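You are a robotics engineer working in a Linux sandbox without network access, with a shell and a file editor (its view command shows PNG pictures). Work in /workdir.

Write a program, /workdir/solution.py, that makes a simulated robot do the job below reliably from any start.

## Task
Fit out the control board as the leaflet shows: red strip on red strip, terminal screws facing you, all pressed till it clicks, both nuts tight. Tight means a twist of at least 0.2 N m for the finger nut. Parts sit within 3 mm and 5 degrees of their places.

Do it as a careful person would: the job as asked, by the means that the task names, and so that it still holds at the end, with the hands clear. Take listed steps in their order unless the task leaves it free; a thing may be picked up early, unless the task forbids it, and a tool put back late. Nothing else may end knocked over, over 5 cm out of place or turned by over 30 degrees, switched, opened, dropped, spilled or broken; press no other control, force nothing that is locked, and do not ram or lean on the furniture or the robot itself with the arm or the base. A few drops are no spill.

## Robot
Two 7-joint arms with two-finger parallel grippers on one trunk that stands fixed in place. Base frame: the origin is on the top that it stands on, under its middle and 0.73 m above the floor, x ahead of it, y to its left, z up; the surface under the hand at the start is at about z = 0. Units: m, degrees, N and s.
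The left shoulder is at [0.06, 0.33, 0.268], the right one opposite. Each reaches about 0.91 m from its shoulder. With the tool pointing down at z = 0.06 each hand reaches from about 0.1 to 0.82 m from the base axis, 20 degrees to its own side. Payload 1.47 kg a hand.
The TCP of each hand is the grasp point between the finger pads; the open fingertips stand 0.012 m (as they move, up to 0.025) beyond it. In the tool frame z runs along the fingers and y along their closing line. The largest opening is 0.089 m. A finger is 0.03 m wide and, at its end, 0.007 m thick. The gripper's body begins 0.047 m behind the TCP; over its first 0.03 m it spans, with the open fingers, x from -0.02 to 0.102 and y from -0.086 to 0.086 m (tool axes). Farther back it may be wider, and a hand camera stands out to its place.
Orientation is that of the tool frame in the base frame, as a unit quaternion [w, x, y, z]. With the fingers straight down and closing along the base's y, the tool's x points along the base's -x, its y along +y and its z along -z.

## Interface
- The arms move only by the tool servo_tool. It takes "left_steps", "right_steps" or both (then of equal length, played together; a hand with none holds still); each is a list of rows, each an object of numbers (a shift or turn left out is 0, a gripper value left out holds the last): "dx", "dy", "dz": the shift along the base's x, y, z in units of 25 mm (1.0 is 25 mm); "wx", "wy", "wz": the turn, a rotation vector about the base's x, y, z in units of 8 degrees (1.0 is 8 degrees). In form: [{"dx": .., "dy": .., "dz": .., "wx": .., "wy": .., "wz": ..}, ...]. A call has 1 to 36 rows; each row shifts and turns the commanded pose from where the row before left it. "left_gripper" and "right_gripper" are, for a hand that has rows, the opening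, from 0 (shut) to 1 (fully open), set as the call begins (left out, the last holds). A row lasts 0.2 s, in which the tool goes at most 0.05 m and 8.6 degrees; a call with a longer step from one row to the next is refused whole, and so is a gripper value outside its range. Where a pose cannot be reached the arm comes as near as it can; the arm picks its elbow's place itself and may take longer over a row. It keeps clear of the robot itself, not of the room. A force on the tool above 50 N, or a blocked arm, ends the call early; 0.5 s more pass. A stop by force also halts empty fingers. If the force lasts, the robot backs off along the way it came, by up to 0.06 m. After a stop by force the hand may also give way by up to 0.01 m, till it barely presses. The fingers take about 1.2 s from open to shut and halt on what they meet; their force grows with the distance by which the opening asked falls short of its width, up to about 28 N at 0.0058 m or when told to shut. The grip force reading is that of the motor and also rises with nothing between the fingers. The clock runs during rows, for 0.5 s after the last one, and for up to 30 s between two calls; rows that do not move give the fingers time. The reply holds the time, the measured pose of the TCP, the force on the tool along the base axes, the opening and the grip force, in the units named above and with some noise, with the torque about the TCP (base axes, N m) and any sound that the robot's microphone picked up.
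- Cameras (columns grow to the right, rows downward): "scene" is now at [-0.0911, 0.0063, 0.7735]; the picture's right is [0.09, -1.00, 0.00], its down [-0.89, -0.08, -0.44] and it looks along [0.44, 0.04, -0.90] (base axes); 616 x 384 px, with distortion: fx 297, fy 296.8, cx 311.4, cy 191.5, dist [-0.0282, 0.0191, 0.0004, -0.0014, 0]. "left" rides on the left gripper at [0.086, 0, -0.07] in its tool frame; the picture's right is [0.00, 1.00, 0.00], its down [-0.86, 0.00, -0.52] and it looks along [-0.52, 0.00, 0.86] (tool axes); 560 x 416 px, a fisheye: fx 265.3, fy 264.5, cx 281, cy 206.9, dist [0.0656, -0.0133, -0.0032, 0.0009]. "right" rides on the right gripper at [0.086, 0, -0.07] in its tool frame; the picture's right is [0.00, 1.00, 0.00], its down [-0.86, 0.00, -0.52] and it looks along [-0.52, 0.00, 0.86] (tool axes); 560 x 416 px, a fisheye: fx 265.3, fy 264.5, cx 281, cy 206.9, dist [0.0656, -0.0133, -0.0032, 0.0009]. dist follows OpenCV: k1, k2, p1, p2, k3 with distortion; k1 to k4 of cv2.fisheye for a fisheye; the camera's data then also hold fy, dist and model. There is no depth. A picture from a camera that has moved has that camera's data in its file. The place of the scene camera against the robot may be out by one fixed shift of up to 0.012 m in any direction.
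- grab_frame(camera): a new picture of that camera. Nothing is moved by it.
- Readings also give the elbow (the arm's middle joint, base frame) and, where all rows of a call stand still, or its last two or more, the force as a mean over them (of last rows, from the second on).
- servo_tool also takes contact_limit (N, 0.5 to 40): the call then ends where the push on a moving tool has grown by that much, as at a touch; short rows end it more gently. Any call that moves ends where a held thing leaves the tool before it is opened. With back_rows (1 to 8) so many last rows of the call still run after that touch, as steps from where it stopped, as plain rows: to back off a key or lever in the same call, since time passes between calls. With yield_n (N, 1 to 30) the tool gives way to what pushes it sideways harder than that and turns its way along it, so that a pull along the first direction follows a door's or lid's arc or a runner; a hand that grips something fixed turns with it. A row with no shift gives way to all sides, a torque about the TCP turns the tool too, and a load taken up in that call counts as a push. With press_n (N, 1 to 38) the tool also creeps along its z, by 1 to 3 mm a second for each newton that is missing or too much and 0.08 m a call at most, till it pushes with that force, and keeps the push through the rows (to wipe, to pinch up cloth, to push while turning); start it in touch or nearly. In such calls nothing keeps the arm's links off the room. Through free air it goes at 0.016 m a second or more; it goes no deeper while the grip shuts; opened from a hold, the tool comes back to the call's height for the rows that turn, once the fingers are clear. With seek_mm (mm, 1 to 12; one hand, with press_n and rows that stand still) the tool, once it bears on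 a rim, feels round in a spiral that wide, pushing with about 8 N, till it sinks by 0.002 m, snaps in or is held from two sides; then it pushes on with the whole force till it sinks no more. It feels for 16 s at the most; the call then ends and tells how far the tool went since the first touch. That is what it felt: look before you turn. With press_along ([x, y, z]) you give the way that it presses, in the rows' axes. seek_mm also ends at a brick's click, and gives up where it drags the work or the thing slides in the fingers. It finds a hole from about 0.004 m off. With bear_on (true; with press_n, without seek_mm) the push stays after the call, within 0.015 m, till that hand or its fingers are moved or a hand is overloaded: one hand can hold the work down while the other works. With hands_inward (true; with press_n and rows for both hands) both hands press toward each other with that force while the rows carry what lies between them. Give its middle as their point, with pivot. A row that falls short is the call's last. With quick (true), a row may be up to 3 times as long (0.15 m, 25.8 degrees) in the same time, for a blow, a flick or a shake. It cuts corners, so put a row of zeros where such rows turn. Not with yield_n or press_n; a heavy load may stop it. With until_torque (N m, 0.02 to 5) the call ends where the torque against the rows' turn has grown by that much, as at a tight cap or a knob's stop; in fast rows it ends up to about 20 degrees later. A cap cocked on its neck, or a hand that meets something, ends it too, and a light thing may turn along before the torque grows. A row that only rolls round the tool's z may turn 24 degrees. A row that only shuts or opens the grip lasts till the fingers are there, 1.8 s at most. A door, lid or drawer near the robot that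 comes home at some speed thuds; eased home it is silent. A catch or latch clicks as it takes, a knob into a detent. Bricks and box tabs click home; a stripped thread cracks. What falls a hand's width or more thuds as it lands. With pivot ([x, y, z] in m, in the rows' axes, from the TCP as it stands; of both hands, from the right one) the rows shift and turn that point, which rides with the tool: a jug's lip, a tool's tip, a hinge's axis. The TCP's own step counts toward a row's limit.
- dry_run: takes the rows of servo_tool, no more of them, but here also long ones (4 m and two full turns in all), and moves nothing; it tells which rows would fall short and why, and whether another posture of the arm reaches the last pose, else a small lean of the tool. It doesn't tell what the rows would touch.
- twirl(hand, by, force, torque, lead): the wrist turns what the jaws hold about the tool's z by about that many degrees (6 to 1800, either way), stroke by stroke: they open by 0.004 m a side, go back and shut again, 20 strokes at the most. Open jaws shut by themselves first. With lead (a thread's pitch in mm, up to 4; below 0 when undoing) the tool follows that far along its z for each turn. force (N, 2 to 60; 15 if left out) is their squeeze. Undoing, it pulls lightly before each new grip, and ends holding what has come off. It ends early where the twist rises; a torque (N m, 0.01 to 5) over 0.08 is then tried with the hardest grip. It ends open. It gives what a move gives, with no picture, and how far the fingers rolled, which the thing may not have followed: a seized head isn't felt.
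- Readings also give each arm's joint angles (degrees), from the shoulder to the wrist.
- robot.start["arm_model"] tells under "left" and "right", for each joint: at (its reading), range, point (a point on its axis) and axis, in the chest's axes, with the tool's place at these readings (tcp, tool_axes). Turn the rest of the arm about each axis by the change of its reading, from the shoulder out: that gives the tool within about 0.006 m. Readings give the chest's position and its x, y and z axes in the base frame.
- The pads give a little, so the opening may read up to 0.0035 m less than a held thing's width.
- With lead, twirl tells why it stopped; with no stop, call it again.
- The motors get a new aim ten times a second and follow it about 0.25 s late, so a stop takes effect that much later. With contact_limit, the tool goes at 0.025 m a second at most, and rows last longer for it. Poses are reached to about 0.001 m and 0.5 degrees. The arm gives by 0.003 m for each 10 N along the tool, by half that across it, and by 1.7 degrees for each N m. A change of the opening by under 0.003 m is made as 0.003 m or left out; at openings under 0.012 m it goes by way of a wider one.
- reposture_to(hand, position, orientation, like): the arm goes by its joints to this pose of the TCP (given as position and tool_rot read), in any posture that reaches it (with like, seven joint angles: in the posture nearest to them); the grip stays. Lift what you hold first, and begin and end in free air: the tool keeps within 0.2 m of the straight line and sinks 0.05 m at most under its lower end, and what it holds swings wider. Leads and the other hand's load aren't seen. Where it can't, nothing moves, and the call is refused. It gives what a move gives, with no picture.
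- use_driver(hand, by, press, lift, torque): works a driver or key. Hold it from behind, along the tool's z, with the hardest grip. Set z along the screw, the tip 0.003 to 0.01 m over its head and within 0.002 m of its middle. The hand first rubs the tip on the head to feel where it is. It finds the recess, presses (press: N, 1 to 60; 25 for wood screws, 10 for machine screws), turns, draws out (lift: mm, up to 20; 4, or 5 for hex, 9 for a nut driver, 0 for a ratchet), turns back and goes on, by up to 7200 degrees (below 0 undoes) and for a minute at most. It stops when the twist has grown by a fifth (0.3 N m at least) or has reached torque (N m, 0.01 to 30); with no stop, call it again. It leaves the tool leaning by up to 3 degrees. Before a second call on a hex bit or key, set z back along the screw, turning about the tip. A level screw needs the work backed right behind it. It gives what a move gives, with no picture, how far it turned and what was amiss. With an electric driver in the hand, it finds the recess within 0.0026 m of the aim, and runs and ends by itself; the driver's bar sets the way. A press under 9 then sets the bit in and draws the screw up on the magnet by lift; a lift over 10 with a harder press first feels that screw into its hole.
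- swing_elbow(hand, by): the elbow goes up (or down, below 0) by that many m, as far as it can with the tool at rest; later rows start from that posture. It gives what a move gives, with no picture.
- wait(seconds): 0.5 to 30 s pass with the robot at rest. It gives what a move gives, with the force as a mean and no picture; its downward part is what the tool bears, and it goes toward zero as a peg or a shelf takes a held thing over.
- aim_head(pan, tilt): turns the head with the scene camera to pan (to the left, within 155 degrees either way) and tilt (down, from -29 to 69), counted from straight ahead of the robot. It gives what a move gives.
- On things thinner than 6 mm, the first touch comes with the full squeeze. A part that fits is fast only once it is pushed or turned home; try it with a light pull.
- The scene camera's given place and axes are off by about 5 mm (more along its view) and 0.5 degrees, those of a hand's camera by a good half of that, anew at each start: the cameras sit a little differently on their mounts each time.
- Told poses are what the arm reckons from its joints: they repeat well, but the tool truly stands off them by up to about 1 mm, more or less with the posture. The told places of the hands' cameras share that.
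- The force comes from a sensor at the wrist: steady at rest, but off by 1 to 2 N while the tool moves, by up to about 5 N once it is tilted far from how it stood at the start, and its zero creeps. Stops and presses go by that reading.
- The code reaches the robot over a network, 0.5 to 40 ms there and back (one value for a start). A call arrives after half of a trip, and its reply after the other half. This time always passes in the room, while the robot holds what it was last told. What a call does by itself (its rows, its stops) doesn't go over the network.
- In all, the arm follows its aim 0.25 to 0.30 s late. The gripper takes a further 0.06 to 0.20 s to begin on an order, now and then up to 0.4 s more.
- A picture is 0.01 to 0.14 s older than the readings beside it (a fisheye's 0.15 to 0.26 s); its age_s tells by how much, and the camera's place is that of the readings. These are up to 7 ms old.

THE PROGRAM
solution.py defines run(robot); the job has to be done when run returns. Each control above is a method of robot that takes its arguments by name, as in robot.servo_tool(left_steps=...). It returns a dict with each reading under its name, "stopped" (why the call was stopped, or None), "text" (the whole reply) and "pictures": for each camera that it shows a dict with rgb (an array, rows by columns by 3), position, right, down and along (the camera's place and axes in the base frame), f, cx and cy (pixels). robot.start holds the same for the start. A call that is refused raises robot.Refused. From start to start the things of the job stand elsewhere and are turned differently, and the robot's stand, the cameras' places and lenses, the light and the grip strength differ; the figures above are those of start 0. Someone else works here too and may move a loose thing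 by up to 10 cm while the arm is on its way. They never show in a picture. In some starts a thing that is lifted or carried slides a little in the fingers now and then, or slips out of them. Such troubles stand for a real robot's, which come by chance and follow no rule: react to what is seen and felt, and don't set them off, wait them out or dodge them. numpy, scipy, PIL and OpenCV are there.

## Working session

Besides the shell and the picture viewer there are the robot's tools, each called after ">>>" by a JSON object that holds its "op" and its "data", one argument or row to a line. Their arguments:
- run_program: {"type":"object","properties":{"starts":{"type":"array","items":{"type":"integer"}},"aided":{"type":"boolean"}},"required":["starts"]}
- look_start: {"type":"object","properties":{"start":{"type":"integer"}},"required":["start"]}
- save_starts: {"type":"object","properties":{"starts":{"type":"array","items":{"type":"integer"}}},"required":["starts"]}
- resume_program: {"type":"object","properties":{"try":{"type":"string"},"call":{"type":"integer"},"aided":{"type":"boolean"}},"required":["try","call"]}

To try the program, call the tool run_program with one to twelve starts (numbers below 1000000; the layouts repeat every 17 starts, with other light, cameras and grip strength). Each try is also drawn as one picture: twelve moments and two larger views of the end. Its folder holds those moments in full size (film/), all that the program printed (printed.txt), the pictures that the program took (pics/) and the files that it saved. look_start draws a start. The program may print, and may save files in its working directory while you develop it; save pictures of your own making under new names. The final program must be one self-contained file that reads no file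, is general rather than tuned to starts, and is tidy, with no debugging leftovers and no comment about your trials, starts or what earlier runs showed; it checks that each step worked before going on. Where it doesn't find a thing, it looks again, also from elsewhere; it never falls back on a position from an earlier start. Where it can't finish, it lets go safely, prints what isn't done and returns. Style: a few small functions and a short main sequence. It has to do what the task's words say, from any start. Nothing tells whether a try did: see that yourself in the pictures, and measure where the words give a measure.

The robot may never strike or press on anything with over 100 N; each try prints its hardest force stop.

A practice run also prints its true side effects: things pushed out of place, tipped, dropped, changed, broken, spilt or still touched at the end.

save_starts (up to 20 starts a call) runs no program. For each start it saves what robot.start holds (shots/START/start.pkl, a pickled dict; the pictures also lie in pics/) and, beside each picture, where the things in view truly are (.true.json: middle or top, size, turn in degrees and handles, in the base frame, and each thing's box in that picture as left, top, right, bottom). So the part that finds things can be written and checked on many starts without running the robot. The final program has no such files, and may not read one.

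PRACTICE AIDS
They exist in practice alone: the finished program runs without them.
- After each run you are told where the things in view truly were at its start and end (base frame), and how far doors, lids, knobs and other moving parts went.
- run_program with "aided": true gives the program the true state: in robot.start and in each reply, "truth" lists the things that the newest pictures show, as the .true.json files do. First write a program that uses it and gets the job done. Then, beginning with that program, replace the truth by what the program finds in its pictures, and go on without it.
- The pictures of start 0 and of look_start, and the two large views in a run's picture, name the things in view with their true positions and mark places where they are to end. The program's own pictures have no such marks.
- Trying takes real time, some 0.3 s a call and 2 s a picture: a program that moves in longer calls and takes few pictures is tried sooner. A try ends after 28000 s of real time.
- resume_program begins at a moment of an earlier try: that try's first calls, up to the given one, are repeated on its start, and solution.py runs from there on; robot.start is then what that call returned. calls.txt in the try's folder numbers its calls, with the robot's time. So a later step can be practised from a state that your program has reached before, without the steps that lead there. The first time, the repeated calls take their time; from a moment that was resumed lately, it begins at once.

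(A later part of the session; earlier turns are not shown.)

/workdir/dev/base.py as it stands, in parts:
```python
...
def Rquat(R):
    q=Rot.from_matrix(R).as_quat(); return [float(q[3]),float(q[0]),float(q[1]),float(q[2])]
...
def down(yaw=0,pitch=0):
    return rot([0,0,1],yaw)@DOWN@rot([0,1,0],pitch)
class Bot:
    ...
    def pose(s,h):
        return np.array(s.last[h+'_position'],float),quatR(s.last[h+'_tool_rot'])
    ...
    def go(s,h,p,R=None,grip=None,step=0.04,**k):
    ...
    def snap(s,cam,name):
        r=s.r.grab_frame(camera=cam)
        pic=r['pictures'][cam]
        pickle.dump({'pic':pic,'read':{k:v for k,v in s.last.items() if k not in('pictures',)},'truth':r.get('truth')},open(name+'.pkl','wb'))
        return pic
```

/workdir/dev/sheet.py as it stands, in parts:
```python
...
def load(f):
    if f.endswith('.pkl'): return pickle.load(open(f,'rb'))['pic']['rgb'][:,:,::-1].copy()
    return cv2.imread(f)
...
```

View /workdir/v/a.png

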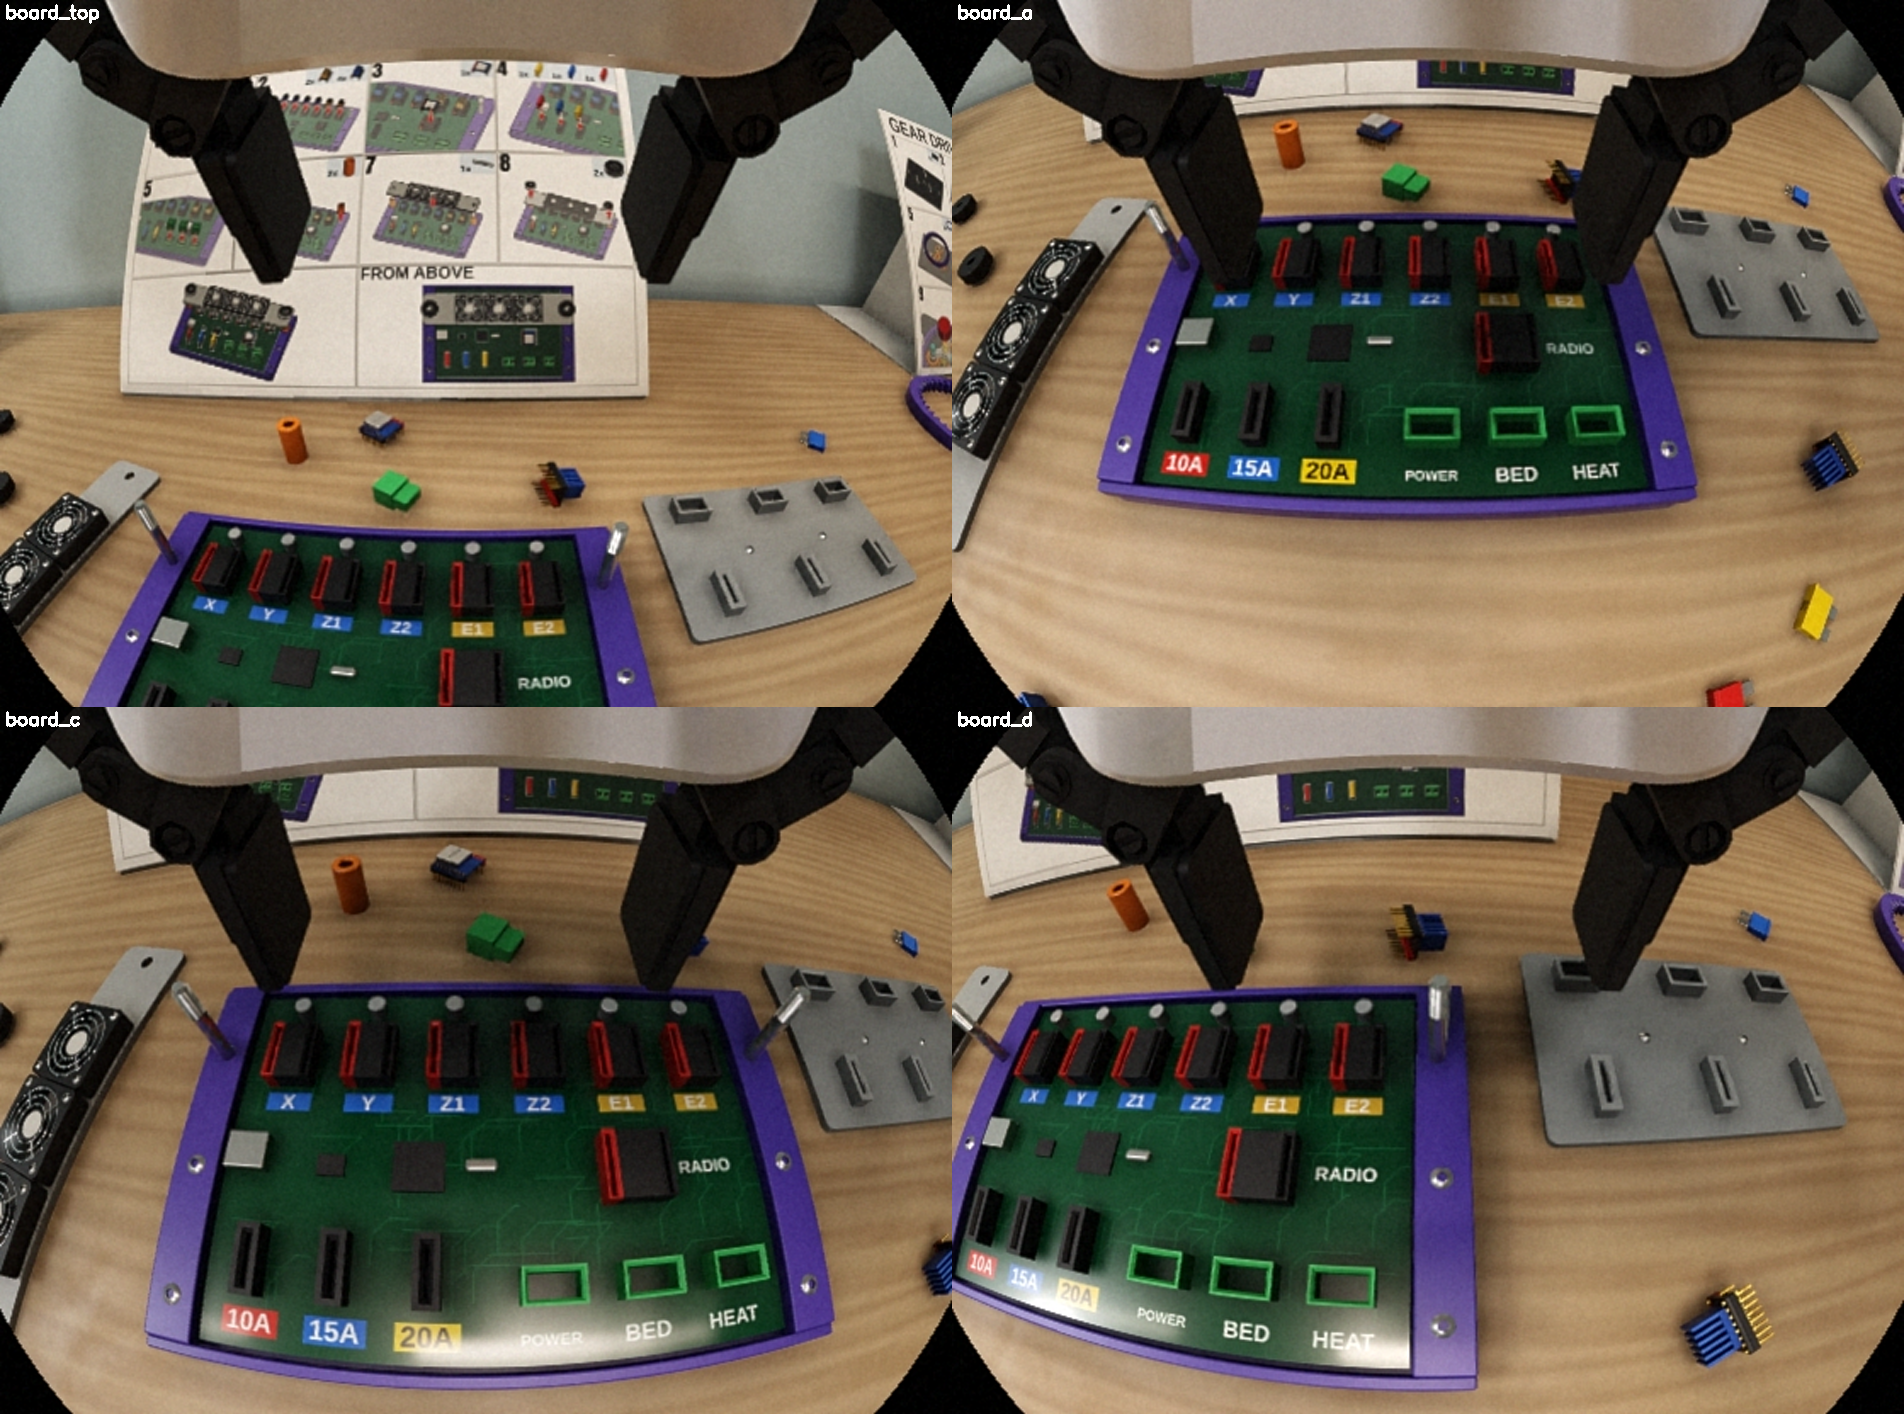

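View /workdir/v/b.png

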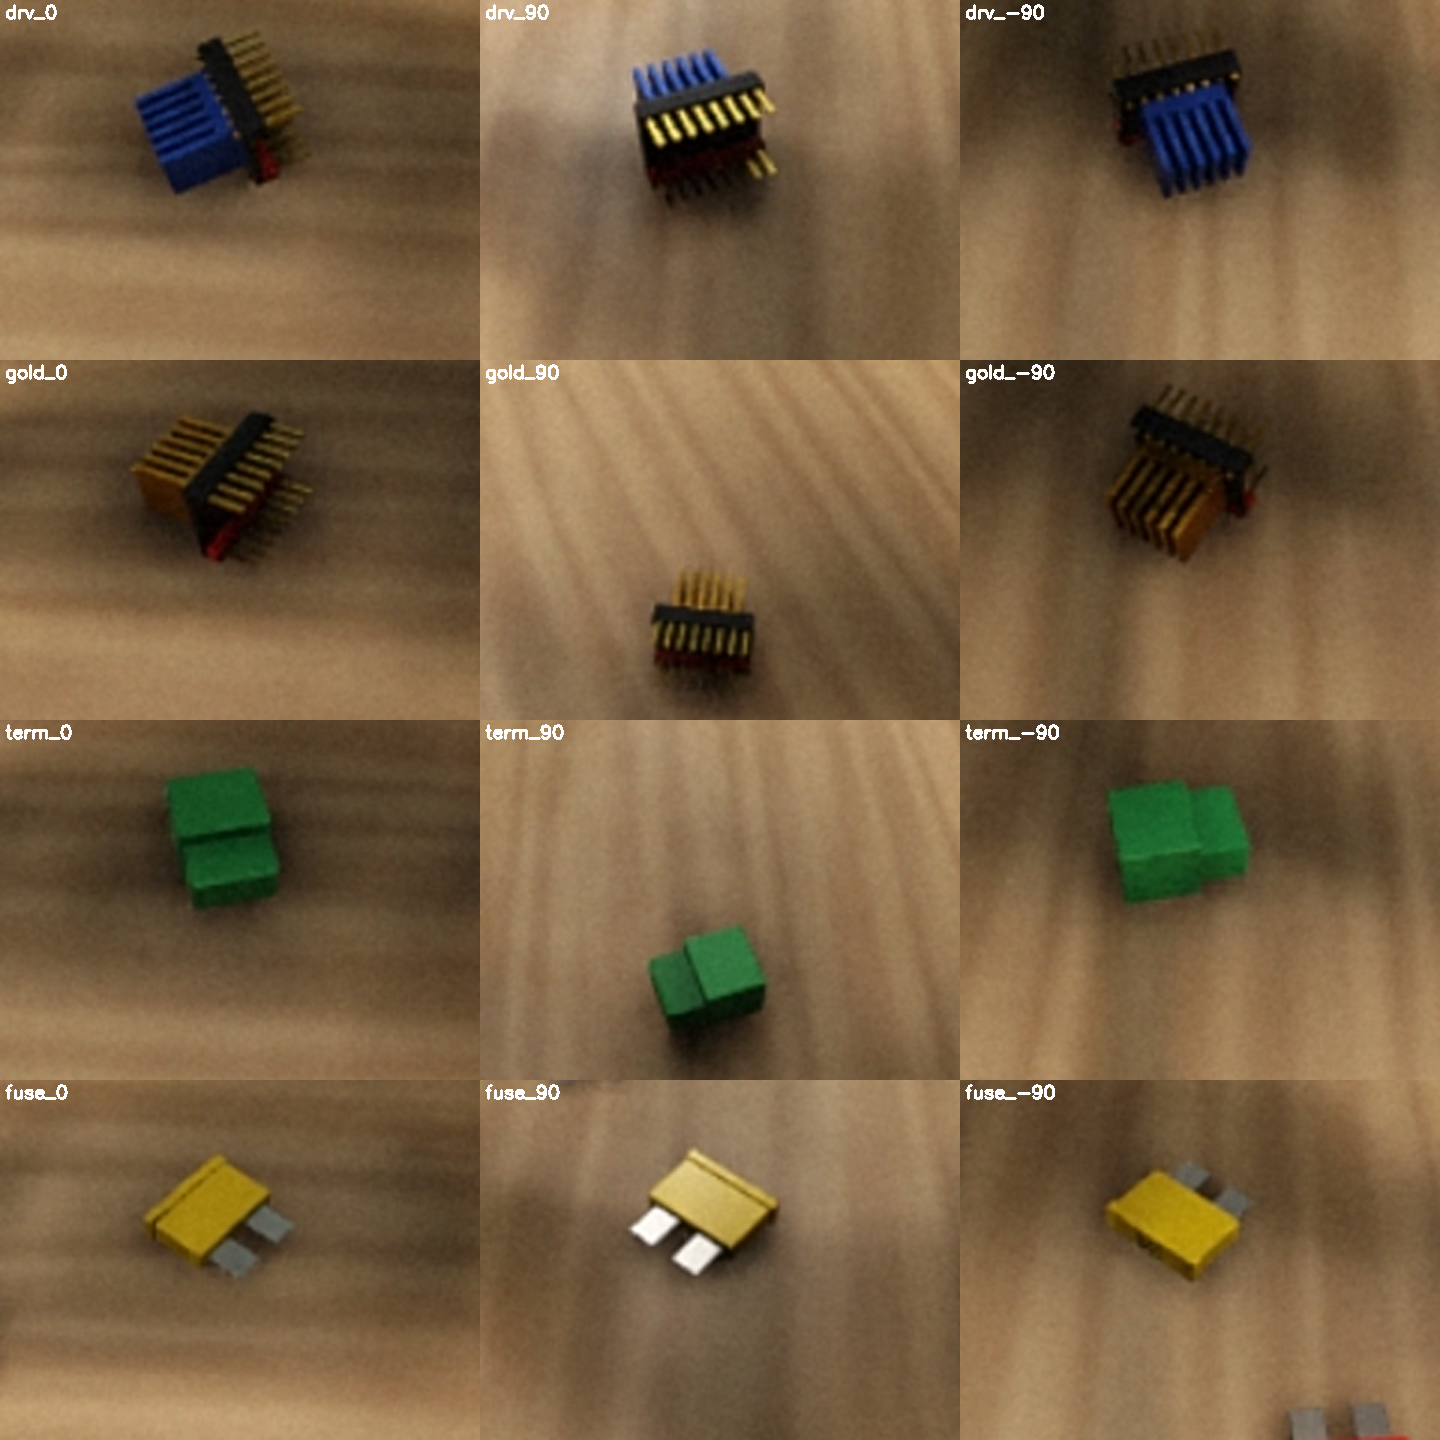

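View /workdir/v/c.png

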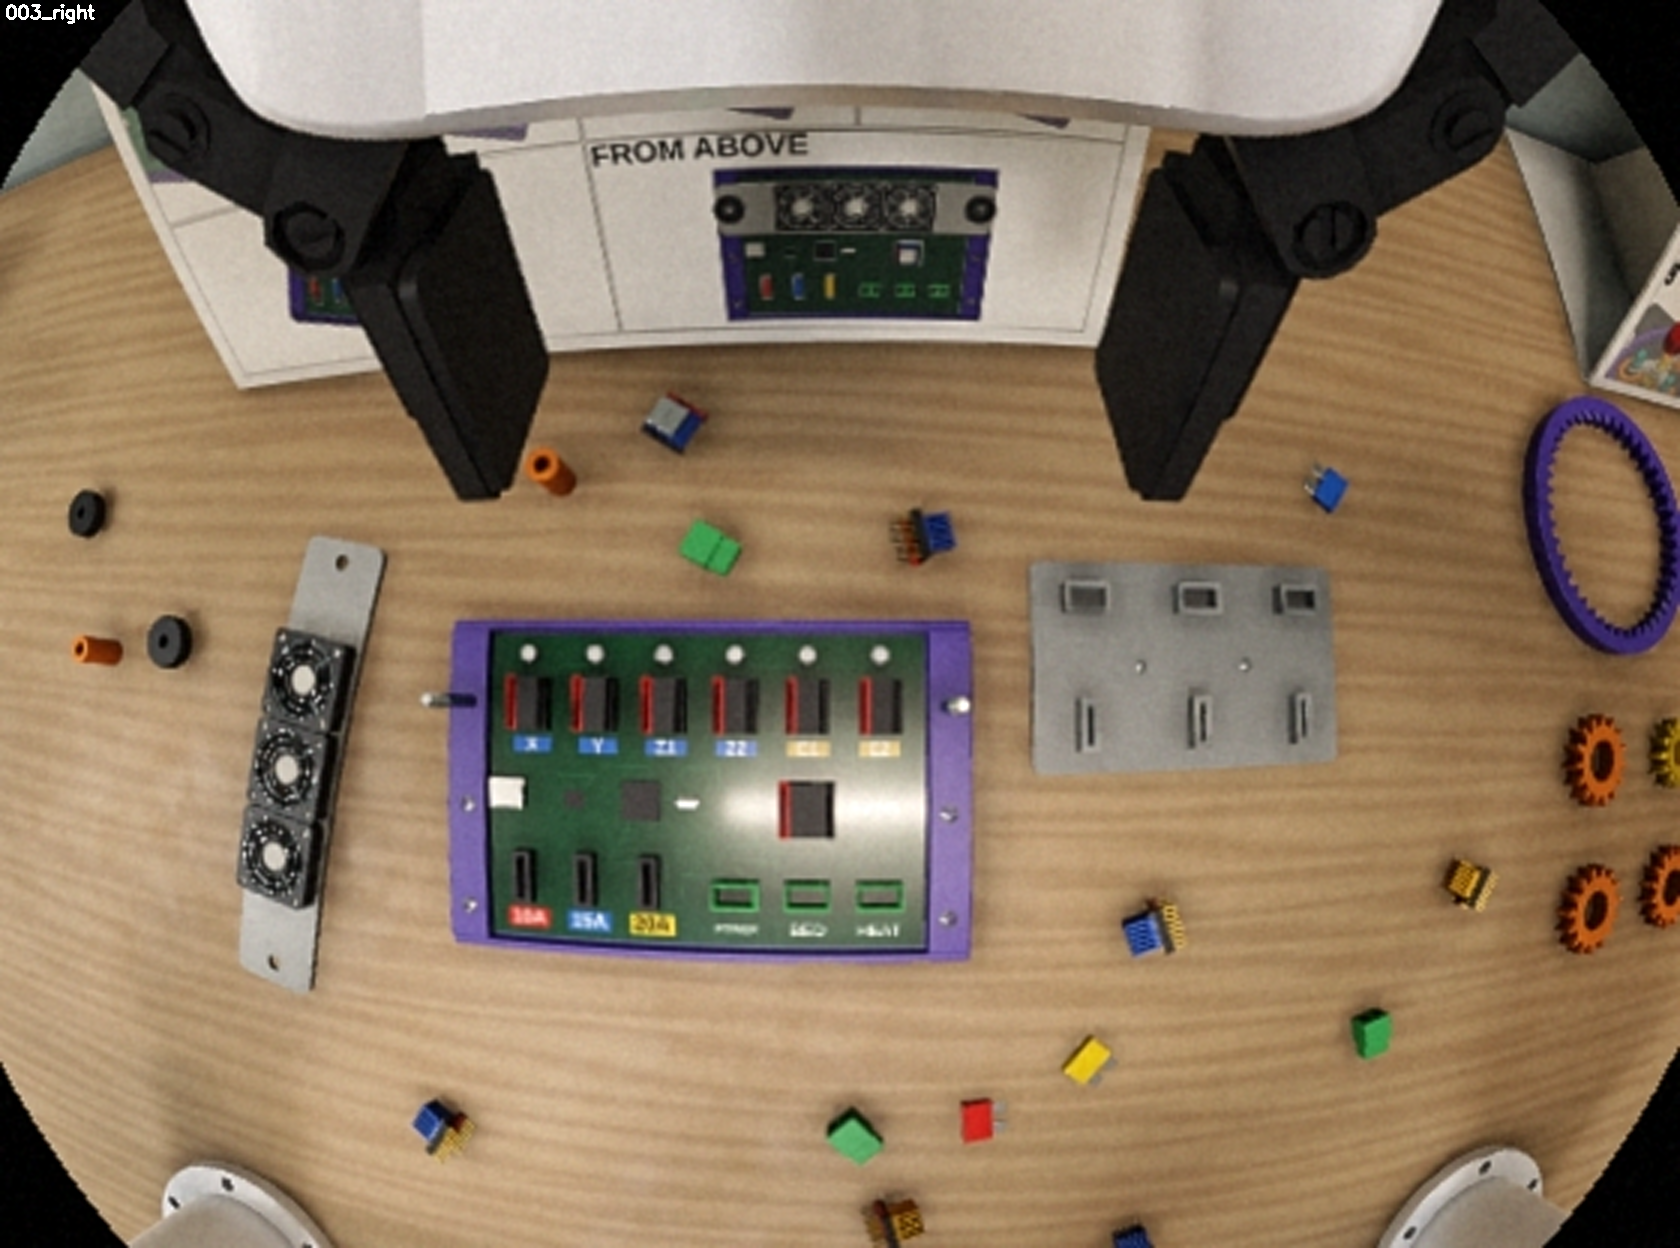

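>>> {"op": "save_starts", "data": {
  "starts": [17,29,46]
}}

```text
shots/17: start.pkl, pics/000_scene.true.json, pics/000_right.true.json, pics/000_left.true.json
shots/29: start.pkl, pics/000_scene.true.json, pics/000_right.true.json, pics/000_left.true.json
shots/46: start.pkl, pics/000_scene.true.json, pics/000_right.true.json, pics/000_left.true.json
```

```bash
cd /workdir; python3 - <<'E'
import json,pickle,numpy as np
for s in [0,17,12,29,46]:
    T=json.load(open(f'shots/{s}/pics/000_scene.true.json'))['things']
    print(s,[(t['centre'][:2],t['yaw']) for t in T[:5]])
for s in list(range(17))+[17,29,46]:
    st=pickle.load(open(f'shots/{s}/start.pkl','rb'))
    print(s,st['arm_model']['left']['point'][0],st['chest position'],st['left_joint angles'],st['right_joint angles'],st['left']['f'],st['right']['f'],st['right']['cx'],st['right']['dist'])
E
```

```text
0 [([0.392, 0.396], 100.0), ([0.469, 0.136], -34.0), ([0.341, 0.26], -12.0), ([0.179, 0.193], 58.0), ([0.443, -0.018], -76.0)]
17 [([0.392, 0.396], 100.0), ([0.469, 0.135], -34.0), ([0.341, 0.26], -12.0), ([0.179, 0.193], 58.0), ([0.443, -0.018], -76.0)]
12 [([0.308, 0.176], -45.0), ([0.11, 0.151], -116.0), ([0.301, 0.069], 159.0), ([0.056, -0.428], -43.0), ([0.408, -0.094], -93.0)]
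29 [([0.308, 0.176], -45.0), ([0.11, 0.151], -116.0), ([0.301, 0.069], 159.0), ([0.408, -0.094], -93.0), ([0.093, -0.205], 44.0)]
46 [([0.308, 0.176], -45.0), ([0.11, 0.151], -116.0), ([0.301, 0.069], 159.0), ([0.056, -0.428], -43.0), ([0.408, -0.094], -93.0)]Traceback (most recent call last):
  File "<stdin>", line 7, in <module>
KeyError: 'left'
```

```bash
cd /workdir; python3 - <<'E'
import json,pickle,numpy as np
for s in list(range(17))+[17,29,46]:
    st=pickle.load(open(f'shots/{s}/start.pkl','rb'))
    P=st['pictures']
    print(s,st['arm_model']['left']['point'][0],st['chest position'],st['left_joint angles'],st['right_joint angles'],P['left']['f'],P['right']['f'],P['right']['cx'],P['right']['dist'],P['right']['rgb'].shape)
E
```

```text
0 [0.06, 0.33, 0.0] [-0.0001, -0.0002, 0.2681] [-63.7, -17.4, 39.2, 112.3, 11.0, 81.5, 152.6] [11.0, 12.2, 26.4, 84.4, -5.4, 84.7, -142.6] 265.3 265.3 281.0 [ 0.0656 -0.0133 -0.0032  0.0009] (416, 560, 3)
1 [0.06, 0.33, 0.0] [0.0001, -0.0, 0.2678] [60.8, -20.7, -21.9, 120.6, -7.7, 78.8, -138.3] [77.6, -37.2, -46.2, 126.8, -26.3, 81.8, -138.1] 265.3 265.3 281.0 [ 0.0656 -0.0133 -0.0032  0.0009] (416, 560, 3)
2 [0.06, 0.33, 0.0] [0.0001, -0.0, 0.2681] [-54.3, -48.0, 36.3, 122.8, 26.5, 98.1, 156.0] [6.4, 17.3, 30.4, 90.1, -8.9, 75.0, -142.0] 265.3 265.3 281.0 [ 0.0656 -0.0133 -0.0032  0.0009] (416, 560, 3)
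3 [0.06, 0.33, 0.0] [-0.0, 0.0002, 0.268] [35.5, 12.5, 7.3, 94.8, -1.7, 72.7, -136.9] [-57.2, -33.2, 33.9, 122.2, 17.8, 86.5, 151.0] 265.3 265.3 281.0 [ 0.0656 -0.0133 -0.0032  0.0009] (416, 560, 3)
4 [0.06, 0.33, 0.0] [0.0, -0.0, 0.2681] [-59.2, -25.1, 44.0, 122.9, 17.7, 76.2, 157.6] [40.6, -12.9, -2.1, 112.3, -0.4, 80.6, -141.4] 265.3 265.3 281.0 [ 0.0656 -0.0133 -0.0032  0.0009] (416, 560, 3)
5 [0.06, 0.33, 0.0] [-0.0001, -0.0002, 0.2681] [38.7, -18.6, -15.0, 120.7, -4.8, 77.2, -154.5] [82.1, -26.1, -51.6, 126.9, -21.4, 71.2, -139.3] 265.3 265.3 281.0 [ 0.0656 -0.0133 -0.0032  0.0009] (416, 560, 3)
6 [0.06, 0.33, 0.0] [0.0002, 0.0001, 0.2679] [40.3, -10.4, -12.7, 118.7, -2.4, 71.6, -151.5] [79.4, -33.1, -48.0, 126.1, -24.5, 78.5, -138.5] 265.3 265.3 281.0 [ 0.0656 -0.0133 -0.0032  0.0009] (416, 560, 3)
7 [0.06, 0.33, 0.0] [0.0001, 0.0001, 0.2677] [6.2, 17.2, 31.0, 88.0, -9.0, 77.3, -141.9] [71.1, -50.1, -41.2, 131.7, -30.5, 90.2, -138.4] 265.3 265.3 281.0 [ 0.0656 -0.0133 -0.0032  0.0009] (416, 560, 3)
8 [0.06, 0.33, 0.0] [0.0001, -0.0, 0.2678] [60.6, -19.8, -21.3, 117.6, -7.2, 81.1, -138.4] [78.3, -35.3, -47.4, 127.5, -25.6, 79.2, -138.3] 265.3 265.3 281.0 [ 0.0656 -0.0133 -0.0032  0.0009] (416, 560, 3)
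9 [0.06, 0.33, 0.0] [0.0001, 0.0002, 0.2679] [37.1, -23.6, -16.0, 124.7, -6.6, 78.2, -156.3] [82.3, -25.2, -50.6, 124.0, -20.1, 73.6, -139.7] 265.3 265.3 281.0 [ 0.0656 -0.0133 -0.0032  0.0009] (416, 560, 3)
10 [0.06, 0.33, 0.0] [0.0001, 0.0, 0.268] [67.4, -28.6, -48.5, 117.3, -21.0, 83.0, -154.6] [59.4, -24.4, -21.3, 118.9, -8.7, 84.1, -139.3] 265.3 265.3 281.0 [ 0.0656 -0.0133 -0.0032  0.0009] (416, 560, 3)
11 [0.06, 0.33, 0.0] [0.0, -0.0, 0.268] [61.1, -28.2, -22.9, 118.6, -10.6, 87.7, -138.9] [58.7, -22.7, -20.3, 115.6, -7.7, 85.9, -139.6] 265.3 265.3 281.0 [ 0.0656 -0.0133 -0.0032  0.0009] (416, 560, 3)
12 [0.06, 0.33, 0.0] [0.0001, 0.0, 0.2682] [39.6, -13.2, -1.6, 121.1, -0.4, 72.0, -141.7] [-59.8, -14.4, 5.8, 127.0, 1.5, 67.3, 125.2] 265.3 265.3 281.0 [ 0.0656 -0.0133 -0.0032  0.0009] (416, 560, 3)
13 [0.06, 0.33, 0.0] [-0.0, 0.0001, 0.268] [30.8, 12.1, 12.5, 91.2, -2.6, 76.9, -136.4] [69.0, -52.7, -39.2, 131.5, -30.3, 93.4, -139.3] 265.3 265.3 281.0 [ 0.0656 -0.0133 -0.0032  0.0009] (416, 560, 3)
14 [0.06, 0.33, 0.0] [-0.0, -0.0, 0.2679] [31.6, -6.2, 10.0, 106.3, 1.2, 79.8, -138.5] [-57.4, -26.1, 41.8, 130.1, 18.1, 70.9, 155.2] 265.3 265.3 281.0 [ 0.0656 -0.0133 -0.0032  0.0009] (416, 560, 3)
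15 [0.06, 0.33, 0.0] [0.0, 0.0001, 0.2681] [48.5, -15.5, -10.5, 122.6, -3.0, 72.7, -140.8] [80.2, -31.2, -48.5, 125.1, -23.4, 77.8, -138.7] 265.3 265.3 281.0 [ 0.0656 -0.0133 -0.0032  0.0009] (416, 560, 3)
16 [0.06, 0.33, 0.0] [0.0001, -0.0001, 0.268] [72.8, -32.9, -47.7, 125.3, -24.2, 79.1, -145.0] [35.5, -10.3, 3.9, 116.5, 0.7, 73.8, -140.9] 265.3 265.3 281.0 [ 0.0656 -0.0133 -0.0032  0.0009] (416, 560, 3)
17 [0.06, 0.33, 0.0] [0.0, -0.0001, 0.2679] [57.3, -50.2, -31.3, 126.7, -23.8, 98.3, -147.5] [22.1, 14.5, 17.9, 91.3, -4.4, 74.8, -139.2] 265.3 265.3 281.0 [ 0.0656 -0.0133 -0.0032  0.0009] (416, 560, 3)
29 [0.06, 0.33, 0.0] [-0.0001, -0.0, 0.2681] [51.1, -7.4, -21.6, 119.5, -2.9, 67.4, -149.3] [-85.4, 46.6, 107.1, 111.5, -44.1, 87.1, -148.4] 265.3 265.3 281.0 [ 0.0656 -0.0133 -0.0032  0.0009] (416, 560, 3)
46 [0.06, 0.33, 0.0] [0.0001, -0.0, 0.2679] [28.6, -2.8, 2.9, 112.0, 0.1, 70.8, -148.5] [-59.3, -14.8, 5.3, 124.8, 1.4, 70.0, 125.3] 265.3 265.3 281.0 [ 0.0656 -0.0133 -0.0032  0.0009] (416, 560, 3)
```

```bash
cd /workdir; cat > dev/kin.py <<'E'
class Kin:
    def __init__(s,m,chest=(0,0,0.268)):
        s.q0=np.radians(m['at']); s.lim=np.radians(m['range']); s.pt=np.array(m['point'])+chest
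        s.ax=np.array(m['axis']); s.ax/=np.linalg.norm(s.ax,axis=1)[:,None]
        s.tcp=np.array(m['tcp'])+chest; s.R=np.array(m['tool_axes']).T
    def fk(s,q):
        Rs=Rot.from_rotvec(s.ax*(q-s.q0)[:,None]).as_matrix()
        R=np.eye(3); t=np.zeros(3); P=[];A=[]
        for i in range(7):
            P.append(R@s.pt[i]+t); A.append(R@s.ax[i])
            t=t+R@(s.pt[i]-Rs[i]@s.pt[i]); R=R@Rs[i]
        return R@s.tcp+t,R@s.R,np.array(P),np.array(A)
    def ik(s,p,R,q,n=60,w=np.array([.1,.3,1,.1,.2,.1,.05])):
        q=q.copy(); mid=s.lim.mean(1); mid[1]=0; mid[3]=1.8;mid[5]=1.0
        for i in range(n):
            t,Rt,P,A=s.fk(q)
            e=np.r_[p-t,Rot.from_matrix(R@Rt.T).as_rotvec()*.2]
            J=np.vstack([np.cross(A,t-P).T,A.T*.2])
            Ji=J.T@np.linalg.inv(J@J.T+1e-5*np.eye(6))
            dq=Ji@e+(np.eye(7)-Ji@J)@(w*(mid-q))*(.5 if i<n-10 else 0)
            dq*=min(1,.4/np.abs(dq).max())
            q=np.clip(q+dq,s.lim[:,0],s.lim[:,1])
        return q,np.linalg.norm(e)
E
cat > dev/t_kin.py <<'E'
exec(open('/workdir/dev/base.py').read()); exec(open('/workdir/dev/kin.py').read())
np.set_printoptions(precision=3,suppress=True,linewidth=200)
st=pickle.load(open('/workdir/shots/0/start.pkl','rb'))
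K={h:Kin(st['arm_model'][h]) for h in ('left','right')}
for h in K:
    t,R,P,A=K[h].fk(np.zeros(7)); print(h,t,R,P,A,sep='\n')
def best(h,p,R):
    out=[]
    for j5,j6,j7 in [(0,60,0),(0,60,150),(0,60,-150),(90,60,0),(-90,60,0),(0,-30,0),(0,-30,150),(0,-30,-150)]:
        q,e=K[h].ik(np.array(p),R,np.radians([40,0,0,100,j5,j6,j7]))
        if e<1e-4: out.append(tuple(np.round(np.degrees(q)).astype(int).tolist()))
    return sorted(set(out))
for tilt in (45,60):
  for x in (0.2,0.3):
    # A=left points to -y, B=right points to +y
    a=math.radians(tilt)
    zA=np.array([0,-math.sin(a),-math.cos(a)]); zB=np.array([0,math.cos(a),-math.sin(a)])
    for sx in (1,-1):
        xA=zB*sx; RA=np.c_[xA,np.cross(zA,xA),zA]
        print(tilt,x,'A camera',('pins','head')[sx<0],best('left',[x,0,.12],RA))
    for nm,xB in dict(front=[-1,0,0],back=[1,0,0],under=zA).items():
        xB=np.array(xB,float); RB=np.c_[xB,np.cross(zB,xB),zB]
        print(tilt,x,'B',nm,best('right',[x,0,.12],RB))
E
python3 dev/t_kin.py
```

```text
left
[-0.041  0.33   1.15 ]
[[-1. -0. -0.]
 [ 0. -1. -0.]
 [-0. -0.  1.]]
[[ 0.06   0.33   0.268]
 [ 0.06   0.33   0.268]
 [ 0.06   0.33   0.561]
 [ 0.113  0.33   0.561]
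 [ 0.035  0.33   0.904]
 [ 0.035  0.33   0.904]
 [-0.041  0.33   1.   ]]
[[ 0.  0. -1.]
 [ 0.  1.  0.]
 [ 0.  0. -1.]
 [ 0.  1.  0.]
 [ 0.  0. -1.]
 [-0.  1.  0.]
 [ 0.  0. -1.]]
right
[-0.041 -0.33   1.15 ]
[[-1.  0. -0.]
 [-0. -1. -0.]
 [-0. -0.  1.]]
[[ 0.06  -0.33   0.268]
 [ 0.06  -0.33   0.268]
 [ 0.06  -0.33   0.561]
 [ 0.112 -0.33   0.561]
 [ 0.035 -0.33   0.904]
 [ 0.035 -0.33   0.904]
 [-0.041 -0.33   1.   ]]
[[ 0.  0.  1.]
 [ 0.  1.  0.]
 [-0.  0.  1.]
 [ 0.  1.  0.]
 [-0. -0.  1.]
 [-0.  1.  0.]
 [-0. -0.  1.]]
45 0.2 A camera pins [(30, -1, 3, 170, -69, -40, -164), (59, -22, 8, 166, 111, 20, 53), (121, -39, -64, 178, 26, -19, 113), (124, -33, -77, 153, -173, -3, -57)]
45 0.2 A camera head [(30, -1, 3, 170, -69, -40, 16), (57, -22, 10, 166, 111, 21, -127), (119, -37, -65, 178, 15, -19, -59), (120, -30, -60, 155, 149, -2, 175)]
45 0.2 B front [(30, -1, 3, 170, -69, -40, -74), (60, -22, 7, 166, 111, 20, 142), (118, -36, -66, 178, 9, -18, -144), (121, -45, -90, 161, -122, 5, -37)]
45 0.2 B back [(30, -1, 3, 170, -69, -40, 106), (58, -22, 9, 166, 111, 20, -37), (120, -38, -64, 178, 21, -19, 27)]
45 0.2 B under [(30, -1, 3, 170, -69, -40, -164), (59, -22, 8, 166, 111, 20, 53), (121, -39, -64, 178, 26, -19, 113), (124, -33, -77, 152, -173, -3, -57)]
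45 0.3 A camera pins [(19, 11, 2, 149, -89, -41, -152), (43, -10, 4, 155, 93, 30, 53), (134, -55, -78, 148, 101, -23, 24)]
45 0.3 A camera head [(19, 11, 2, 149, -89, -41, 28), (42, -10, 4, 155, 93, 30, -127), (120, -38, -74, 162, 45, -4, -96), (135, -56, -78, 149, 99, -24, -155)]
45 0.3 B front [(19, 11, 2, 149, -89, -41, -62), (43, -10, 4, 155, 93, 30, 143), (120, -38, -77, 164, 31, -5, -175), (136, -32, -111, 143, -124, -15, -35)]
45 0.3 B back [(19, 11, 2, 149, -89, -41, 118), (42, -10, 4, 155, 93, 30, -37), (121, -36, -72, 160, 58, -3, -17), (121, -36, -72, 160, 59, -3, -18), (136, -38, -98, 136, -175, -13, -158)]
45 0.3 B under [(19, 11, 2, 149, -89, -41, -152), (43, -10, 4, 155, 93, 30, 53), (134, -55, -78, 148, 101, -23, 24)]
60 0.2 A camera pins [(24, 18, 8, 174, -53, -65, 167), (51, -21, 5, 171, 126, 39, 29), (132, -74, -90, 180, 28, -41, 80)]
60 0.2 A camera head [(26, 18, 6, 174, -53, -65, -12), (49, -21, 7, 171, 126, 40, -151), (132, -70, -91, 180, 22, -39, -94)]
60 0.2 B front [(36, -4, 6, 150, -120, -26, -12), (75, -22, -6, 168, 52, 10, -160), (76, -22, -6, 168, 52, 10, -160), (77, -22, -7, 168, 51, 10, -159), (143, -33, -66, 149, 121, -25, 123)]
60 0.2 B back [(35, -4, 7, 150, -119, -26, 168), (70, -22, 1, 167, 58, 12, 16)]
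60 0.2 B under [(36, -4, 6, 150, -120, -26, -102), (68, -22, 3, 167, 59, 12, 105)]
60 0.3 A camera pins [(34, -6, 3, 158, 108, 47, 31)]
60 0.3 A camera head [(13, 23, 4, 154, -74, -58, 2), (33, -6, 3, 158, 108, 47, -149), (122, -66, -87, 165, 39, -16, -113)]
60 0.3 B front [(33, 9, -2, 134, -127, -32, -14), (151, -62, -79, 137, 106, -48, 113)]
60 0.3 B back [(35, 9, -4, 134, -126, -33, 166), (49, -10, 3, 154, 59, 22, -1)]
60 0.3 B under [(-27, 25, 75, 128, 175, -24, -43), (32, 9, -1, 133, -127, -32, -103), (48, -10, 3, 154, 59, 22, 89)]
```

```bash
cd /workdir; cat > dev/e2.py <<'E'
def aim(tgt,R,dist):
    # TCP so that tgt is on the camera's axis at dist
    cam=np.array([.086,0,-.07]); al=np.array([-.52,0,.86]); al/=np.linalg.norm(al)
    return np.array(tgt)-R@(cam+al*dist)
def run(robot):
    b=Bot(robot); t=time.time()
    K={h:Kin(robot.start['arm_model'][h]) for h in ('left','right')}
    def rep(h,p,R,seed):
        q,e=K[h].ik(np.array(p),R,np.radians(seed))
        try:
            b.last=robot.reposture_to(hand=h,position=[float(v) for v in p],orientation=Rquat(R),like=np.degrees(q).tolist())
            print('rep',h,np.degrees(q).round(),b.last[h+'_joint angles'],b.last['time_s'],b.last['stopped'])
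        except robot.Refused as e: print('refused',e)
    C=np.array([0.34,0.025,0.012])
    for h,sg in (('right',1),('left',-1)):
        o='left' if h=='right' else 'right'
        b.go(o,[0.35,sg*0.42,0.25],down(0))
        b.go(h,[0.33,-sg*0.1,0.2],down(0))
        for i,(yaw,pitch,dist,off) in enumerate([(0,0,.2,(0,0)),(0,20,.19,(0,0)),(0,10,.16,(0.02,.05)),(0,10,.16,(0.02,-.05)),(0,0,.16,(-0.03,-.05)),(0,0,.16,(-0.03,.05)),(-45,0,.19,(0,0)),(-90,0,.19,(0,.04)),(-90,0,.19,(0,-.04)),(-135,10,.19,(0,0)),(-180,10,.19,(0,0)),(-225,10,.19,(0,0)),(-270,0,.19,(0,0))]):
            R=down(yaw*sg,pitch); p=aim(C+[off[0],off[1],0],R,dist)
            b.go(h,p,R); b.snap(h,f'{h}_cal{i:02d}')
            print(h,i,p.round(3),b.last[h+'_joint angles'])
        b.go(h,[0.3,0,0.15],down(-180*sg)); b.go(h,[0.3,-sg*0.1,0.15],down(-90*sg)); b.go(h,[0.25,-sg*0.15,0.12],down(0))
        for g in (1,.6,.3,0):
            b.last=robot.servo_tool(**{h+'_steps':[{}],h+'_gripper':g}); print(g,b.last[h+'_opening'],b.last[h+'_grip_force'],b.last['time_s']); b.snap(h,f'{h}_grip{g}')
        b.last=robot.servo_tool(**{h+'_steps':[{}],h+'_gripper':1})
        b.go(h,[0.3,-sg*0.2,0.25],down(0))
    # handover geometry: right = A horizontal, left = B vertical
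    b.go('left',[0.35,0.35,0.25],down(0),grip=.3)
    H=np.array([0.27,0.17,0.14]); az=math.degrees(math.atan2(H[1]+.33,H[0]-.06))
    RA=down(az+180,90); print(RA.round(2))
    rep('right',H-RA[:,2]*0.06+[0,0,.05],RA,[az,0,0,120,0,-20,0])
    b.go('right',H-RA[:,2]*0.02,RA,grip=.2); print(b.last['text'])
    b.snap('scene','ho_scene0')
    b.go('left',[0.33,0.30,0.25],down(az+180))
    b.snap('left','ho_l0'); b.snap('right','ho_r0')
    for yaw in (az+180,az+90,az+270):
        RB=down(yaw); p0,R0=b.pose('left')
        rows=b.rows(p0,R0,H+[0,0,.14],RB,step=1,ang=400)+[dict(dz=-0.2)]*20
        r=robot.dry_run(left_steps=rows); print(yaw,r.keys(),r['text'])
    b.go('left',H+[0,0,.12],down(az+180)); b.snap('left','ho_l1'); b.snap('right','ho_r1')
    b.go('left',H+[0,0,.06],down(az+180)); b.snap('left','ho_l2'); b.snap('right','ho_r2')
    b.go('left',H+[0,0,.0425],down(az+180),contact_limit=5); b.snap('left','ho_l3'); b.snap('right','ho_r3'); print(b.last['text'])
    b.snap('scene','ho_scene1')
    print(time.time()-t)
E
cat dev/base.py dev/kin.py dev/e2.py > solution.py
```

```text
(no output)
```

>>> {"op": "run_program", "data": {
  "starts": [0]
}}

```text
start 0: the program ran to its end; ended at 93 s after 102 calls; force stops 0; side effects: none; picture: runs/004_start0/film.png
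truly, at the start (base frame, m): bridge pillar middle [0.392, 0.396, 0.013], turned 100.0 degrees; bridge pillar middle [0.469, 0.136, 0.013], turned -34.0 degrees; fan bridge middle [0.341, 0.26, 0.007], turned -12.0 degrees; blue motor driver middle [0.179, 0.193, 0.007], turned 58.0 degrees; blue motor driver middle [0.443, -0.018, 0.007], turned -76.0 degrees; blue motor driver middle [0.117, -0.12, 0.007], turned 14.0 degrees; blue motor driver middle [0.28, -0.115, 0.007], turned 111.0 degrees; gold motor driver middle [0.282, -0.288, 0.007], turned 57.0 degrees; gold motor driver middle [0.146, -0.008, 0.007], turned -76.0 degrees; radio module middle [0.492, 0.085, 0.007], turned 147.0 degrees; ten amp fuse middle [0.196, -0.046, 0.002], turned -86.0 degrees; fifteen amp fuse middle [0.473, -0.211, 0.002], turned 52.0 degrees; twenty amp fuse middle [0.219, -0.092, 0.002], turned -130.0 degrees; terminal block middle [0.437, 0.068, 0.006], turned 151.0 degrees; terminal block middle [0.213, -0.235, 0.006], turned 102.0 degrees; terminal block middle [0.191, 0.008, 0.006], turned 132.0 degrees
truly, at the end (base frame, m): bridge pillar middle [0.392, 0.396, 0.013], turned 100.0 degrees; bridge pillar middle [0.469, 0.136, 0.013], turned -34.0 degrees; fan bridge middle [0.341, 0.26, 0.007], turned -12.0 degrees; blue motor driver middle [0.179, 0.193, 0.007], turned 58.0 degrees; blue motor driver middle [0.443, -0.018, 0.007], turned -76.0 degrees; blue motor driver middle [0.117, -0.12, 0.007], turned 14.0 degrees; gold motor driver middle [0.146, -0.008, 0.007], turned -76.0 degrees; radio module middle [0.492, 0.085, 0.007], turned 147.0 degrees; ten amp fuse middle [0.196, -0.046, 0.002], turned -86.0 degrees; fifteen amp fuse middle [0.473, -0.211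, 0.002], turned 52.0 degrees; twenty amp fuse middle [0.219, -0.092, 0.002], turned -130.0 degrees; terminal block middle [0.437, 0.068, 0.006], turned 151.0 degrees; terminal block middle [0.191, 0.008, 0.006], turned 132.0 degrees; finger nut middle [0.397, 0.344, 0.007], turned 50.0 degrees; finger nut middle [0.466, 0.425, 0.007], turned 52.0 degrees; control board leaflet middle [0.626, 0.112, 0.133], turned -89.0 degrees

right_grip_force: 0.1
right_joint angles: [150.7, -111.3, -107.0, 161.3, -5.8, -60.4, -119.5]
right_elbow: [0.3178, -0.4169, 0.147]
right joints allow a turn about the tool's z of: [300.0, -110.0]
the right forearm leant on something, up to 36 N
chest position: [-0.0001, -0.0002, 0.2681]
chest axes: [[1.0, 0.0, 0.0], [0.0, 1.0, 0.0], [0.0, 0.0, 1.0]]
head pan, tilt: [5.3, 63.7]
hardest press of base, trunk or arm so far: 35 N
stops so far: 1
stopped in row 17 (right hand): the arm was blocked (forearm on something outside); the commanded pose is now the measured one
short left [0.33 0.3  0.25] 0.0121 27.2
247.21759426951832 dict_keys(['stopped', 'text', 'left hand would fall short', 'pictures']) left hand would fall short: row 13, 14, 15, 16, 17, 18, 19, 20, 21 (row 13: joint 2, 7 at its end (1 is at the shoulder); short by 0.006 m and 0.0 degrees; another posture of the arm reaches the last pose)
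157.21759426951832 dict_keys(['stopped', 'text', 'left hand would fall short', 'pictures']) left hand would fall short: row 1, 2, 3, 4, 5, 6, 7, 8, 9, 10, 11, 12, 13, 14, 15, 16, 17, 18, 19, 20, 21 (row 1: joint 2, 7 at its end (1 is at the shoulder); short by 0.153 m and 115.0 degrees; another posture of the arm reaches the last pose)
337.2175942695183 dict_keys(['stopped', 'text', 'every row is in reach', 'pictures']) every row is in reach
short left [0.27 0.17 0.2 ] 0.0264 0.4
short left [0.27  0.17  0.183] 0.042 0.6
time_s: 92.7
left_position: [0.2692, 0.17, 0.2245]
left_tool_rot: [-0.004, 0.831, 0.556, 0.001]
left_ft_force: [0.5, -0.1, 0.3]
left_wrist_torque: [0.01, 0.07, 0.01]
left_opening: 0.0274
left_grip_force: 0.0
left_joint angles: [153.6, -115.8, -36.6, 142.0, -60.1, 142.3, -175.1]
left_elbow: [0.327, 0.4281, 0.179]
left hand out of reach, approached as far as the arm can: row 1 (row 1: joint 2, 7 at its end (1 is at the shoulder); short by 0.02 m and 0.0 degrees)
right_position: [0.2732, 0.0978, 0.1488]
right_tool_rot: [-0.367, 0.559, 0.498, 0.552]
right_ft_force: [-1.3, -1.8, 2.5]
right_wrist_torque: [-0.34, 0.07, -0.13]
right_opening: 0.0181
right_grip_force: 0.1
right_joint angles: [150.7, -111.3, -107.0, 161.2, -5.8, -60.4, -119.5]
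right_elbow: [0.3178, -0.4169, 0.147]
left joints allow a turn about the tool's z of: [0.0, -360.0]
chest position: [-0.0001, -0.0002, 0.2681]
chest axes: [[1.0, 0.0, 0.0], [0.0, 1.0, 0.0], [0.0, 0.0, 1.0]]
head pan, tilt: [5.3, 63.7]
hardest press of base, trunk or arm so far: 35 N
stops so far: 1
122.11022877693176
```

```bash
cd /workdir/runs/004_start0; cut -c1-250 printed.txt | head -70
```

```text
right 0 [0.323 0.025 0.113] [16.5, 5.3, 37.2, 132.3, -4.7, 43.6, -123.1]
right 1 [0.36  0.025 0.103] [11.9, 22.3, 34.7, 113.7, 2.0, 61.7, -135.2]
right 2 [0.375 0.075 0.077] [20.5, 27.7, 31.7, 110.3, -8.0, 52.7, -124.5]
right 3 [ 0.375 -0.025  0.077] [8.6, 14.8, 33.3, 127.7, -1.9, 47.2, -137.0]
right 4 [ 0.313 -0.025  0.079] [12.8, 1.6, 37.4, 143.2, -1.7, 35.7, -128.5]
right 5 [0.313 0.075 0.079] [22.2, 17.7, 36.6, 125.5, -16.3, 41.4, -110.2]
right 6 [0.331 0.034 0.105] [21.3, 8.3, 32.1, 130.6, -6.4, 42.2, -77.3]
right 7 [0.34  0.077 0.105] [30.0, 15.8, 26.5, 120.7, -9.8, 45.6, -27.1]
right 8 [ 0.34  -0.003  0.105] [23.4, 3.7, 26.1, 135.5, -2.4, 41.0, -39.2]
right 9 [0.337 0.022 0.105] [26.2, 1.9, 25.8, 140.5, -3.5, 28.2, 10.0]
right 10 [0.336 0.025 0.105] [30.3, 4.5, 24.3, 136.1, -17.7, 35.5, 68.5]
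right 11 [0.337 0.028 0.105] [34.6, 9.0, 21.7, 128.3, -18.2, 46.6, 114.1]
right 12 [0.34  0.013 0.105] [32.5, 5.7, 18.4, 132.9, -3.1, 41.7, 143.4]
1 0.0888 0.0 34.7
0.6 0.0529 0.0 36.1
0.3 0.0266 0.0 37.5
0 0.0 22.8 39.0
short left [0.323 0.025 0.113] 0.0491 0.4
left 0 [0.323 0.025 0.113] [-45.9, -73.9, 72.3, 135.9, 66.2, 90.1, 175.4]
short left [0.36  0.025 0.103] 0.0525 15.9
left 1 [0.36  0.025 0.103] [-50.8, -70.9, 75.6, 132.0, 66.0, 91.5, 175.0]
short left [0.375 0.075 0.077] 0.0796 6.0
left 2 [0.375 0.075 0.077] [-50.7, -70.9, 75.5, 132.1, 66.0, 91.5, 175.0]
short left [ 0.375 -0.025  0.077] 0.1071 6.0
left 3 [ 0.375 -0.025  0.077] [-50.7, -70.9, 75.5, 132.1, 66.0, 91.5, 175.0]
short left [ 0.313 -0.025  0.079] 0.094 4.0
left 4 [ 0.313 -0.025  0.079] [-50.8, -72.0, 75.9, 131.8, 67.0, 92.0, 175.2]
short left [0.313 0.075 0.079] 0.0327 2.1
left 5 [0.313 0.075 0.079] [-46.8, -74.4, 78.5, 138.3, 71.1, 87.8, 173.9]
short left [0.331 0.016 0.105] 0.0444 44.1
left 6 [0.331 0.016 0.105] [-46.9, -74.5, 78.6, 138.1, 71.1, 87.9, 175.1]
short left [0.34  0.053 0.105] 0.0188 89.1
left 7 [0.34  0.053 0.105] [-46.9, -74.4, 78.6, 138.1, 71.1, 87.8, 175.1]
short left [ 0.34  -0.027  0.105] 0.0888 89.1
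left 8 [ 0.34  -0.027  0.105] [-46.9, -74.4, 78.6, 138.1, 71.1, 87.8, 175.1]
short left [0.337 0.028 0.105] 0.0351 134.2
left 9 [0.337 0.028 0.105] [-46.9, -74.4, 78.6, 138.1, 71.1, 87.8, 175.1]
short left [0.336 0.025 0.105] 0.0373 179.1
left 10 [0.336 0.025 0.105] [-46.9, -74.4, 78.6, 138.1, 71.1, 87.8, 175.1]
left 11 [0.337 0.022 0.105] [-42.4, -60.2, 87.0, 133.1, 56.9, 66.2, 55.8]
left 12 [0.34  0.037 0.105] [-47.0, -60.9, 84.0, 135.0, 64.8, 73.7, 90.2]
1 0.0888 0.1 72.5
0.6 0.0529 0.0 73.9
0.3 0.0266 0.1 75.1
0 0.0 22.4 76.5
[[ 0.    0.92  0.39]
 [ 0.   -0.39  0.92]
 [ 1.    0.   -0.  ]]
refused it found no way there; nothing moved
STOP stopped in row 17 (right hand): the arm was blocked (forearm on something outside); the commanded pose is now the measured one
short right [0.262 0.152 0.14 ] 0.0556 13.7
time_s: 86.1
left_position: [0.3499, 0.3484, 0.2504]
left_tool_rot: [-0.001, 0.001, 1.0, 0.001]
left_ft_force: [0.1, 0.0, 0.2]
left_wrist_torque: [0.0, 0.01, 0.01]
left_opening: 0.0274
left_grip_force: 0.0
left_joint angles: [24.9, -40.5, -22.8, 145.2, -15.3, 73.8, -168.5]
left_elbow: [-0.071, 0.4131, 0.5221]
right_position: [0.2732, 0.0977, 0.1486]
right_tool_rot: [-0.367, 0.559, 0.498, 0.552]
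right_ft_force: [-1.4, -2.0, 2.5]
right_wrist_torque: [-0.33, 0.07, -0.13]
right_opening: 0.0181
right_grip_force: 0.1
right_joint angles: [150.7, -111.3, -107.0, 161.3, -5.8, -60.4, -119.5]
right_elbow: [0.3178, -0.4169, 0.147]
right joints allow a turn about the tool's z of: [300.0, -110.0]
the right forearm leant on something, up to 36 N
```

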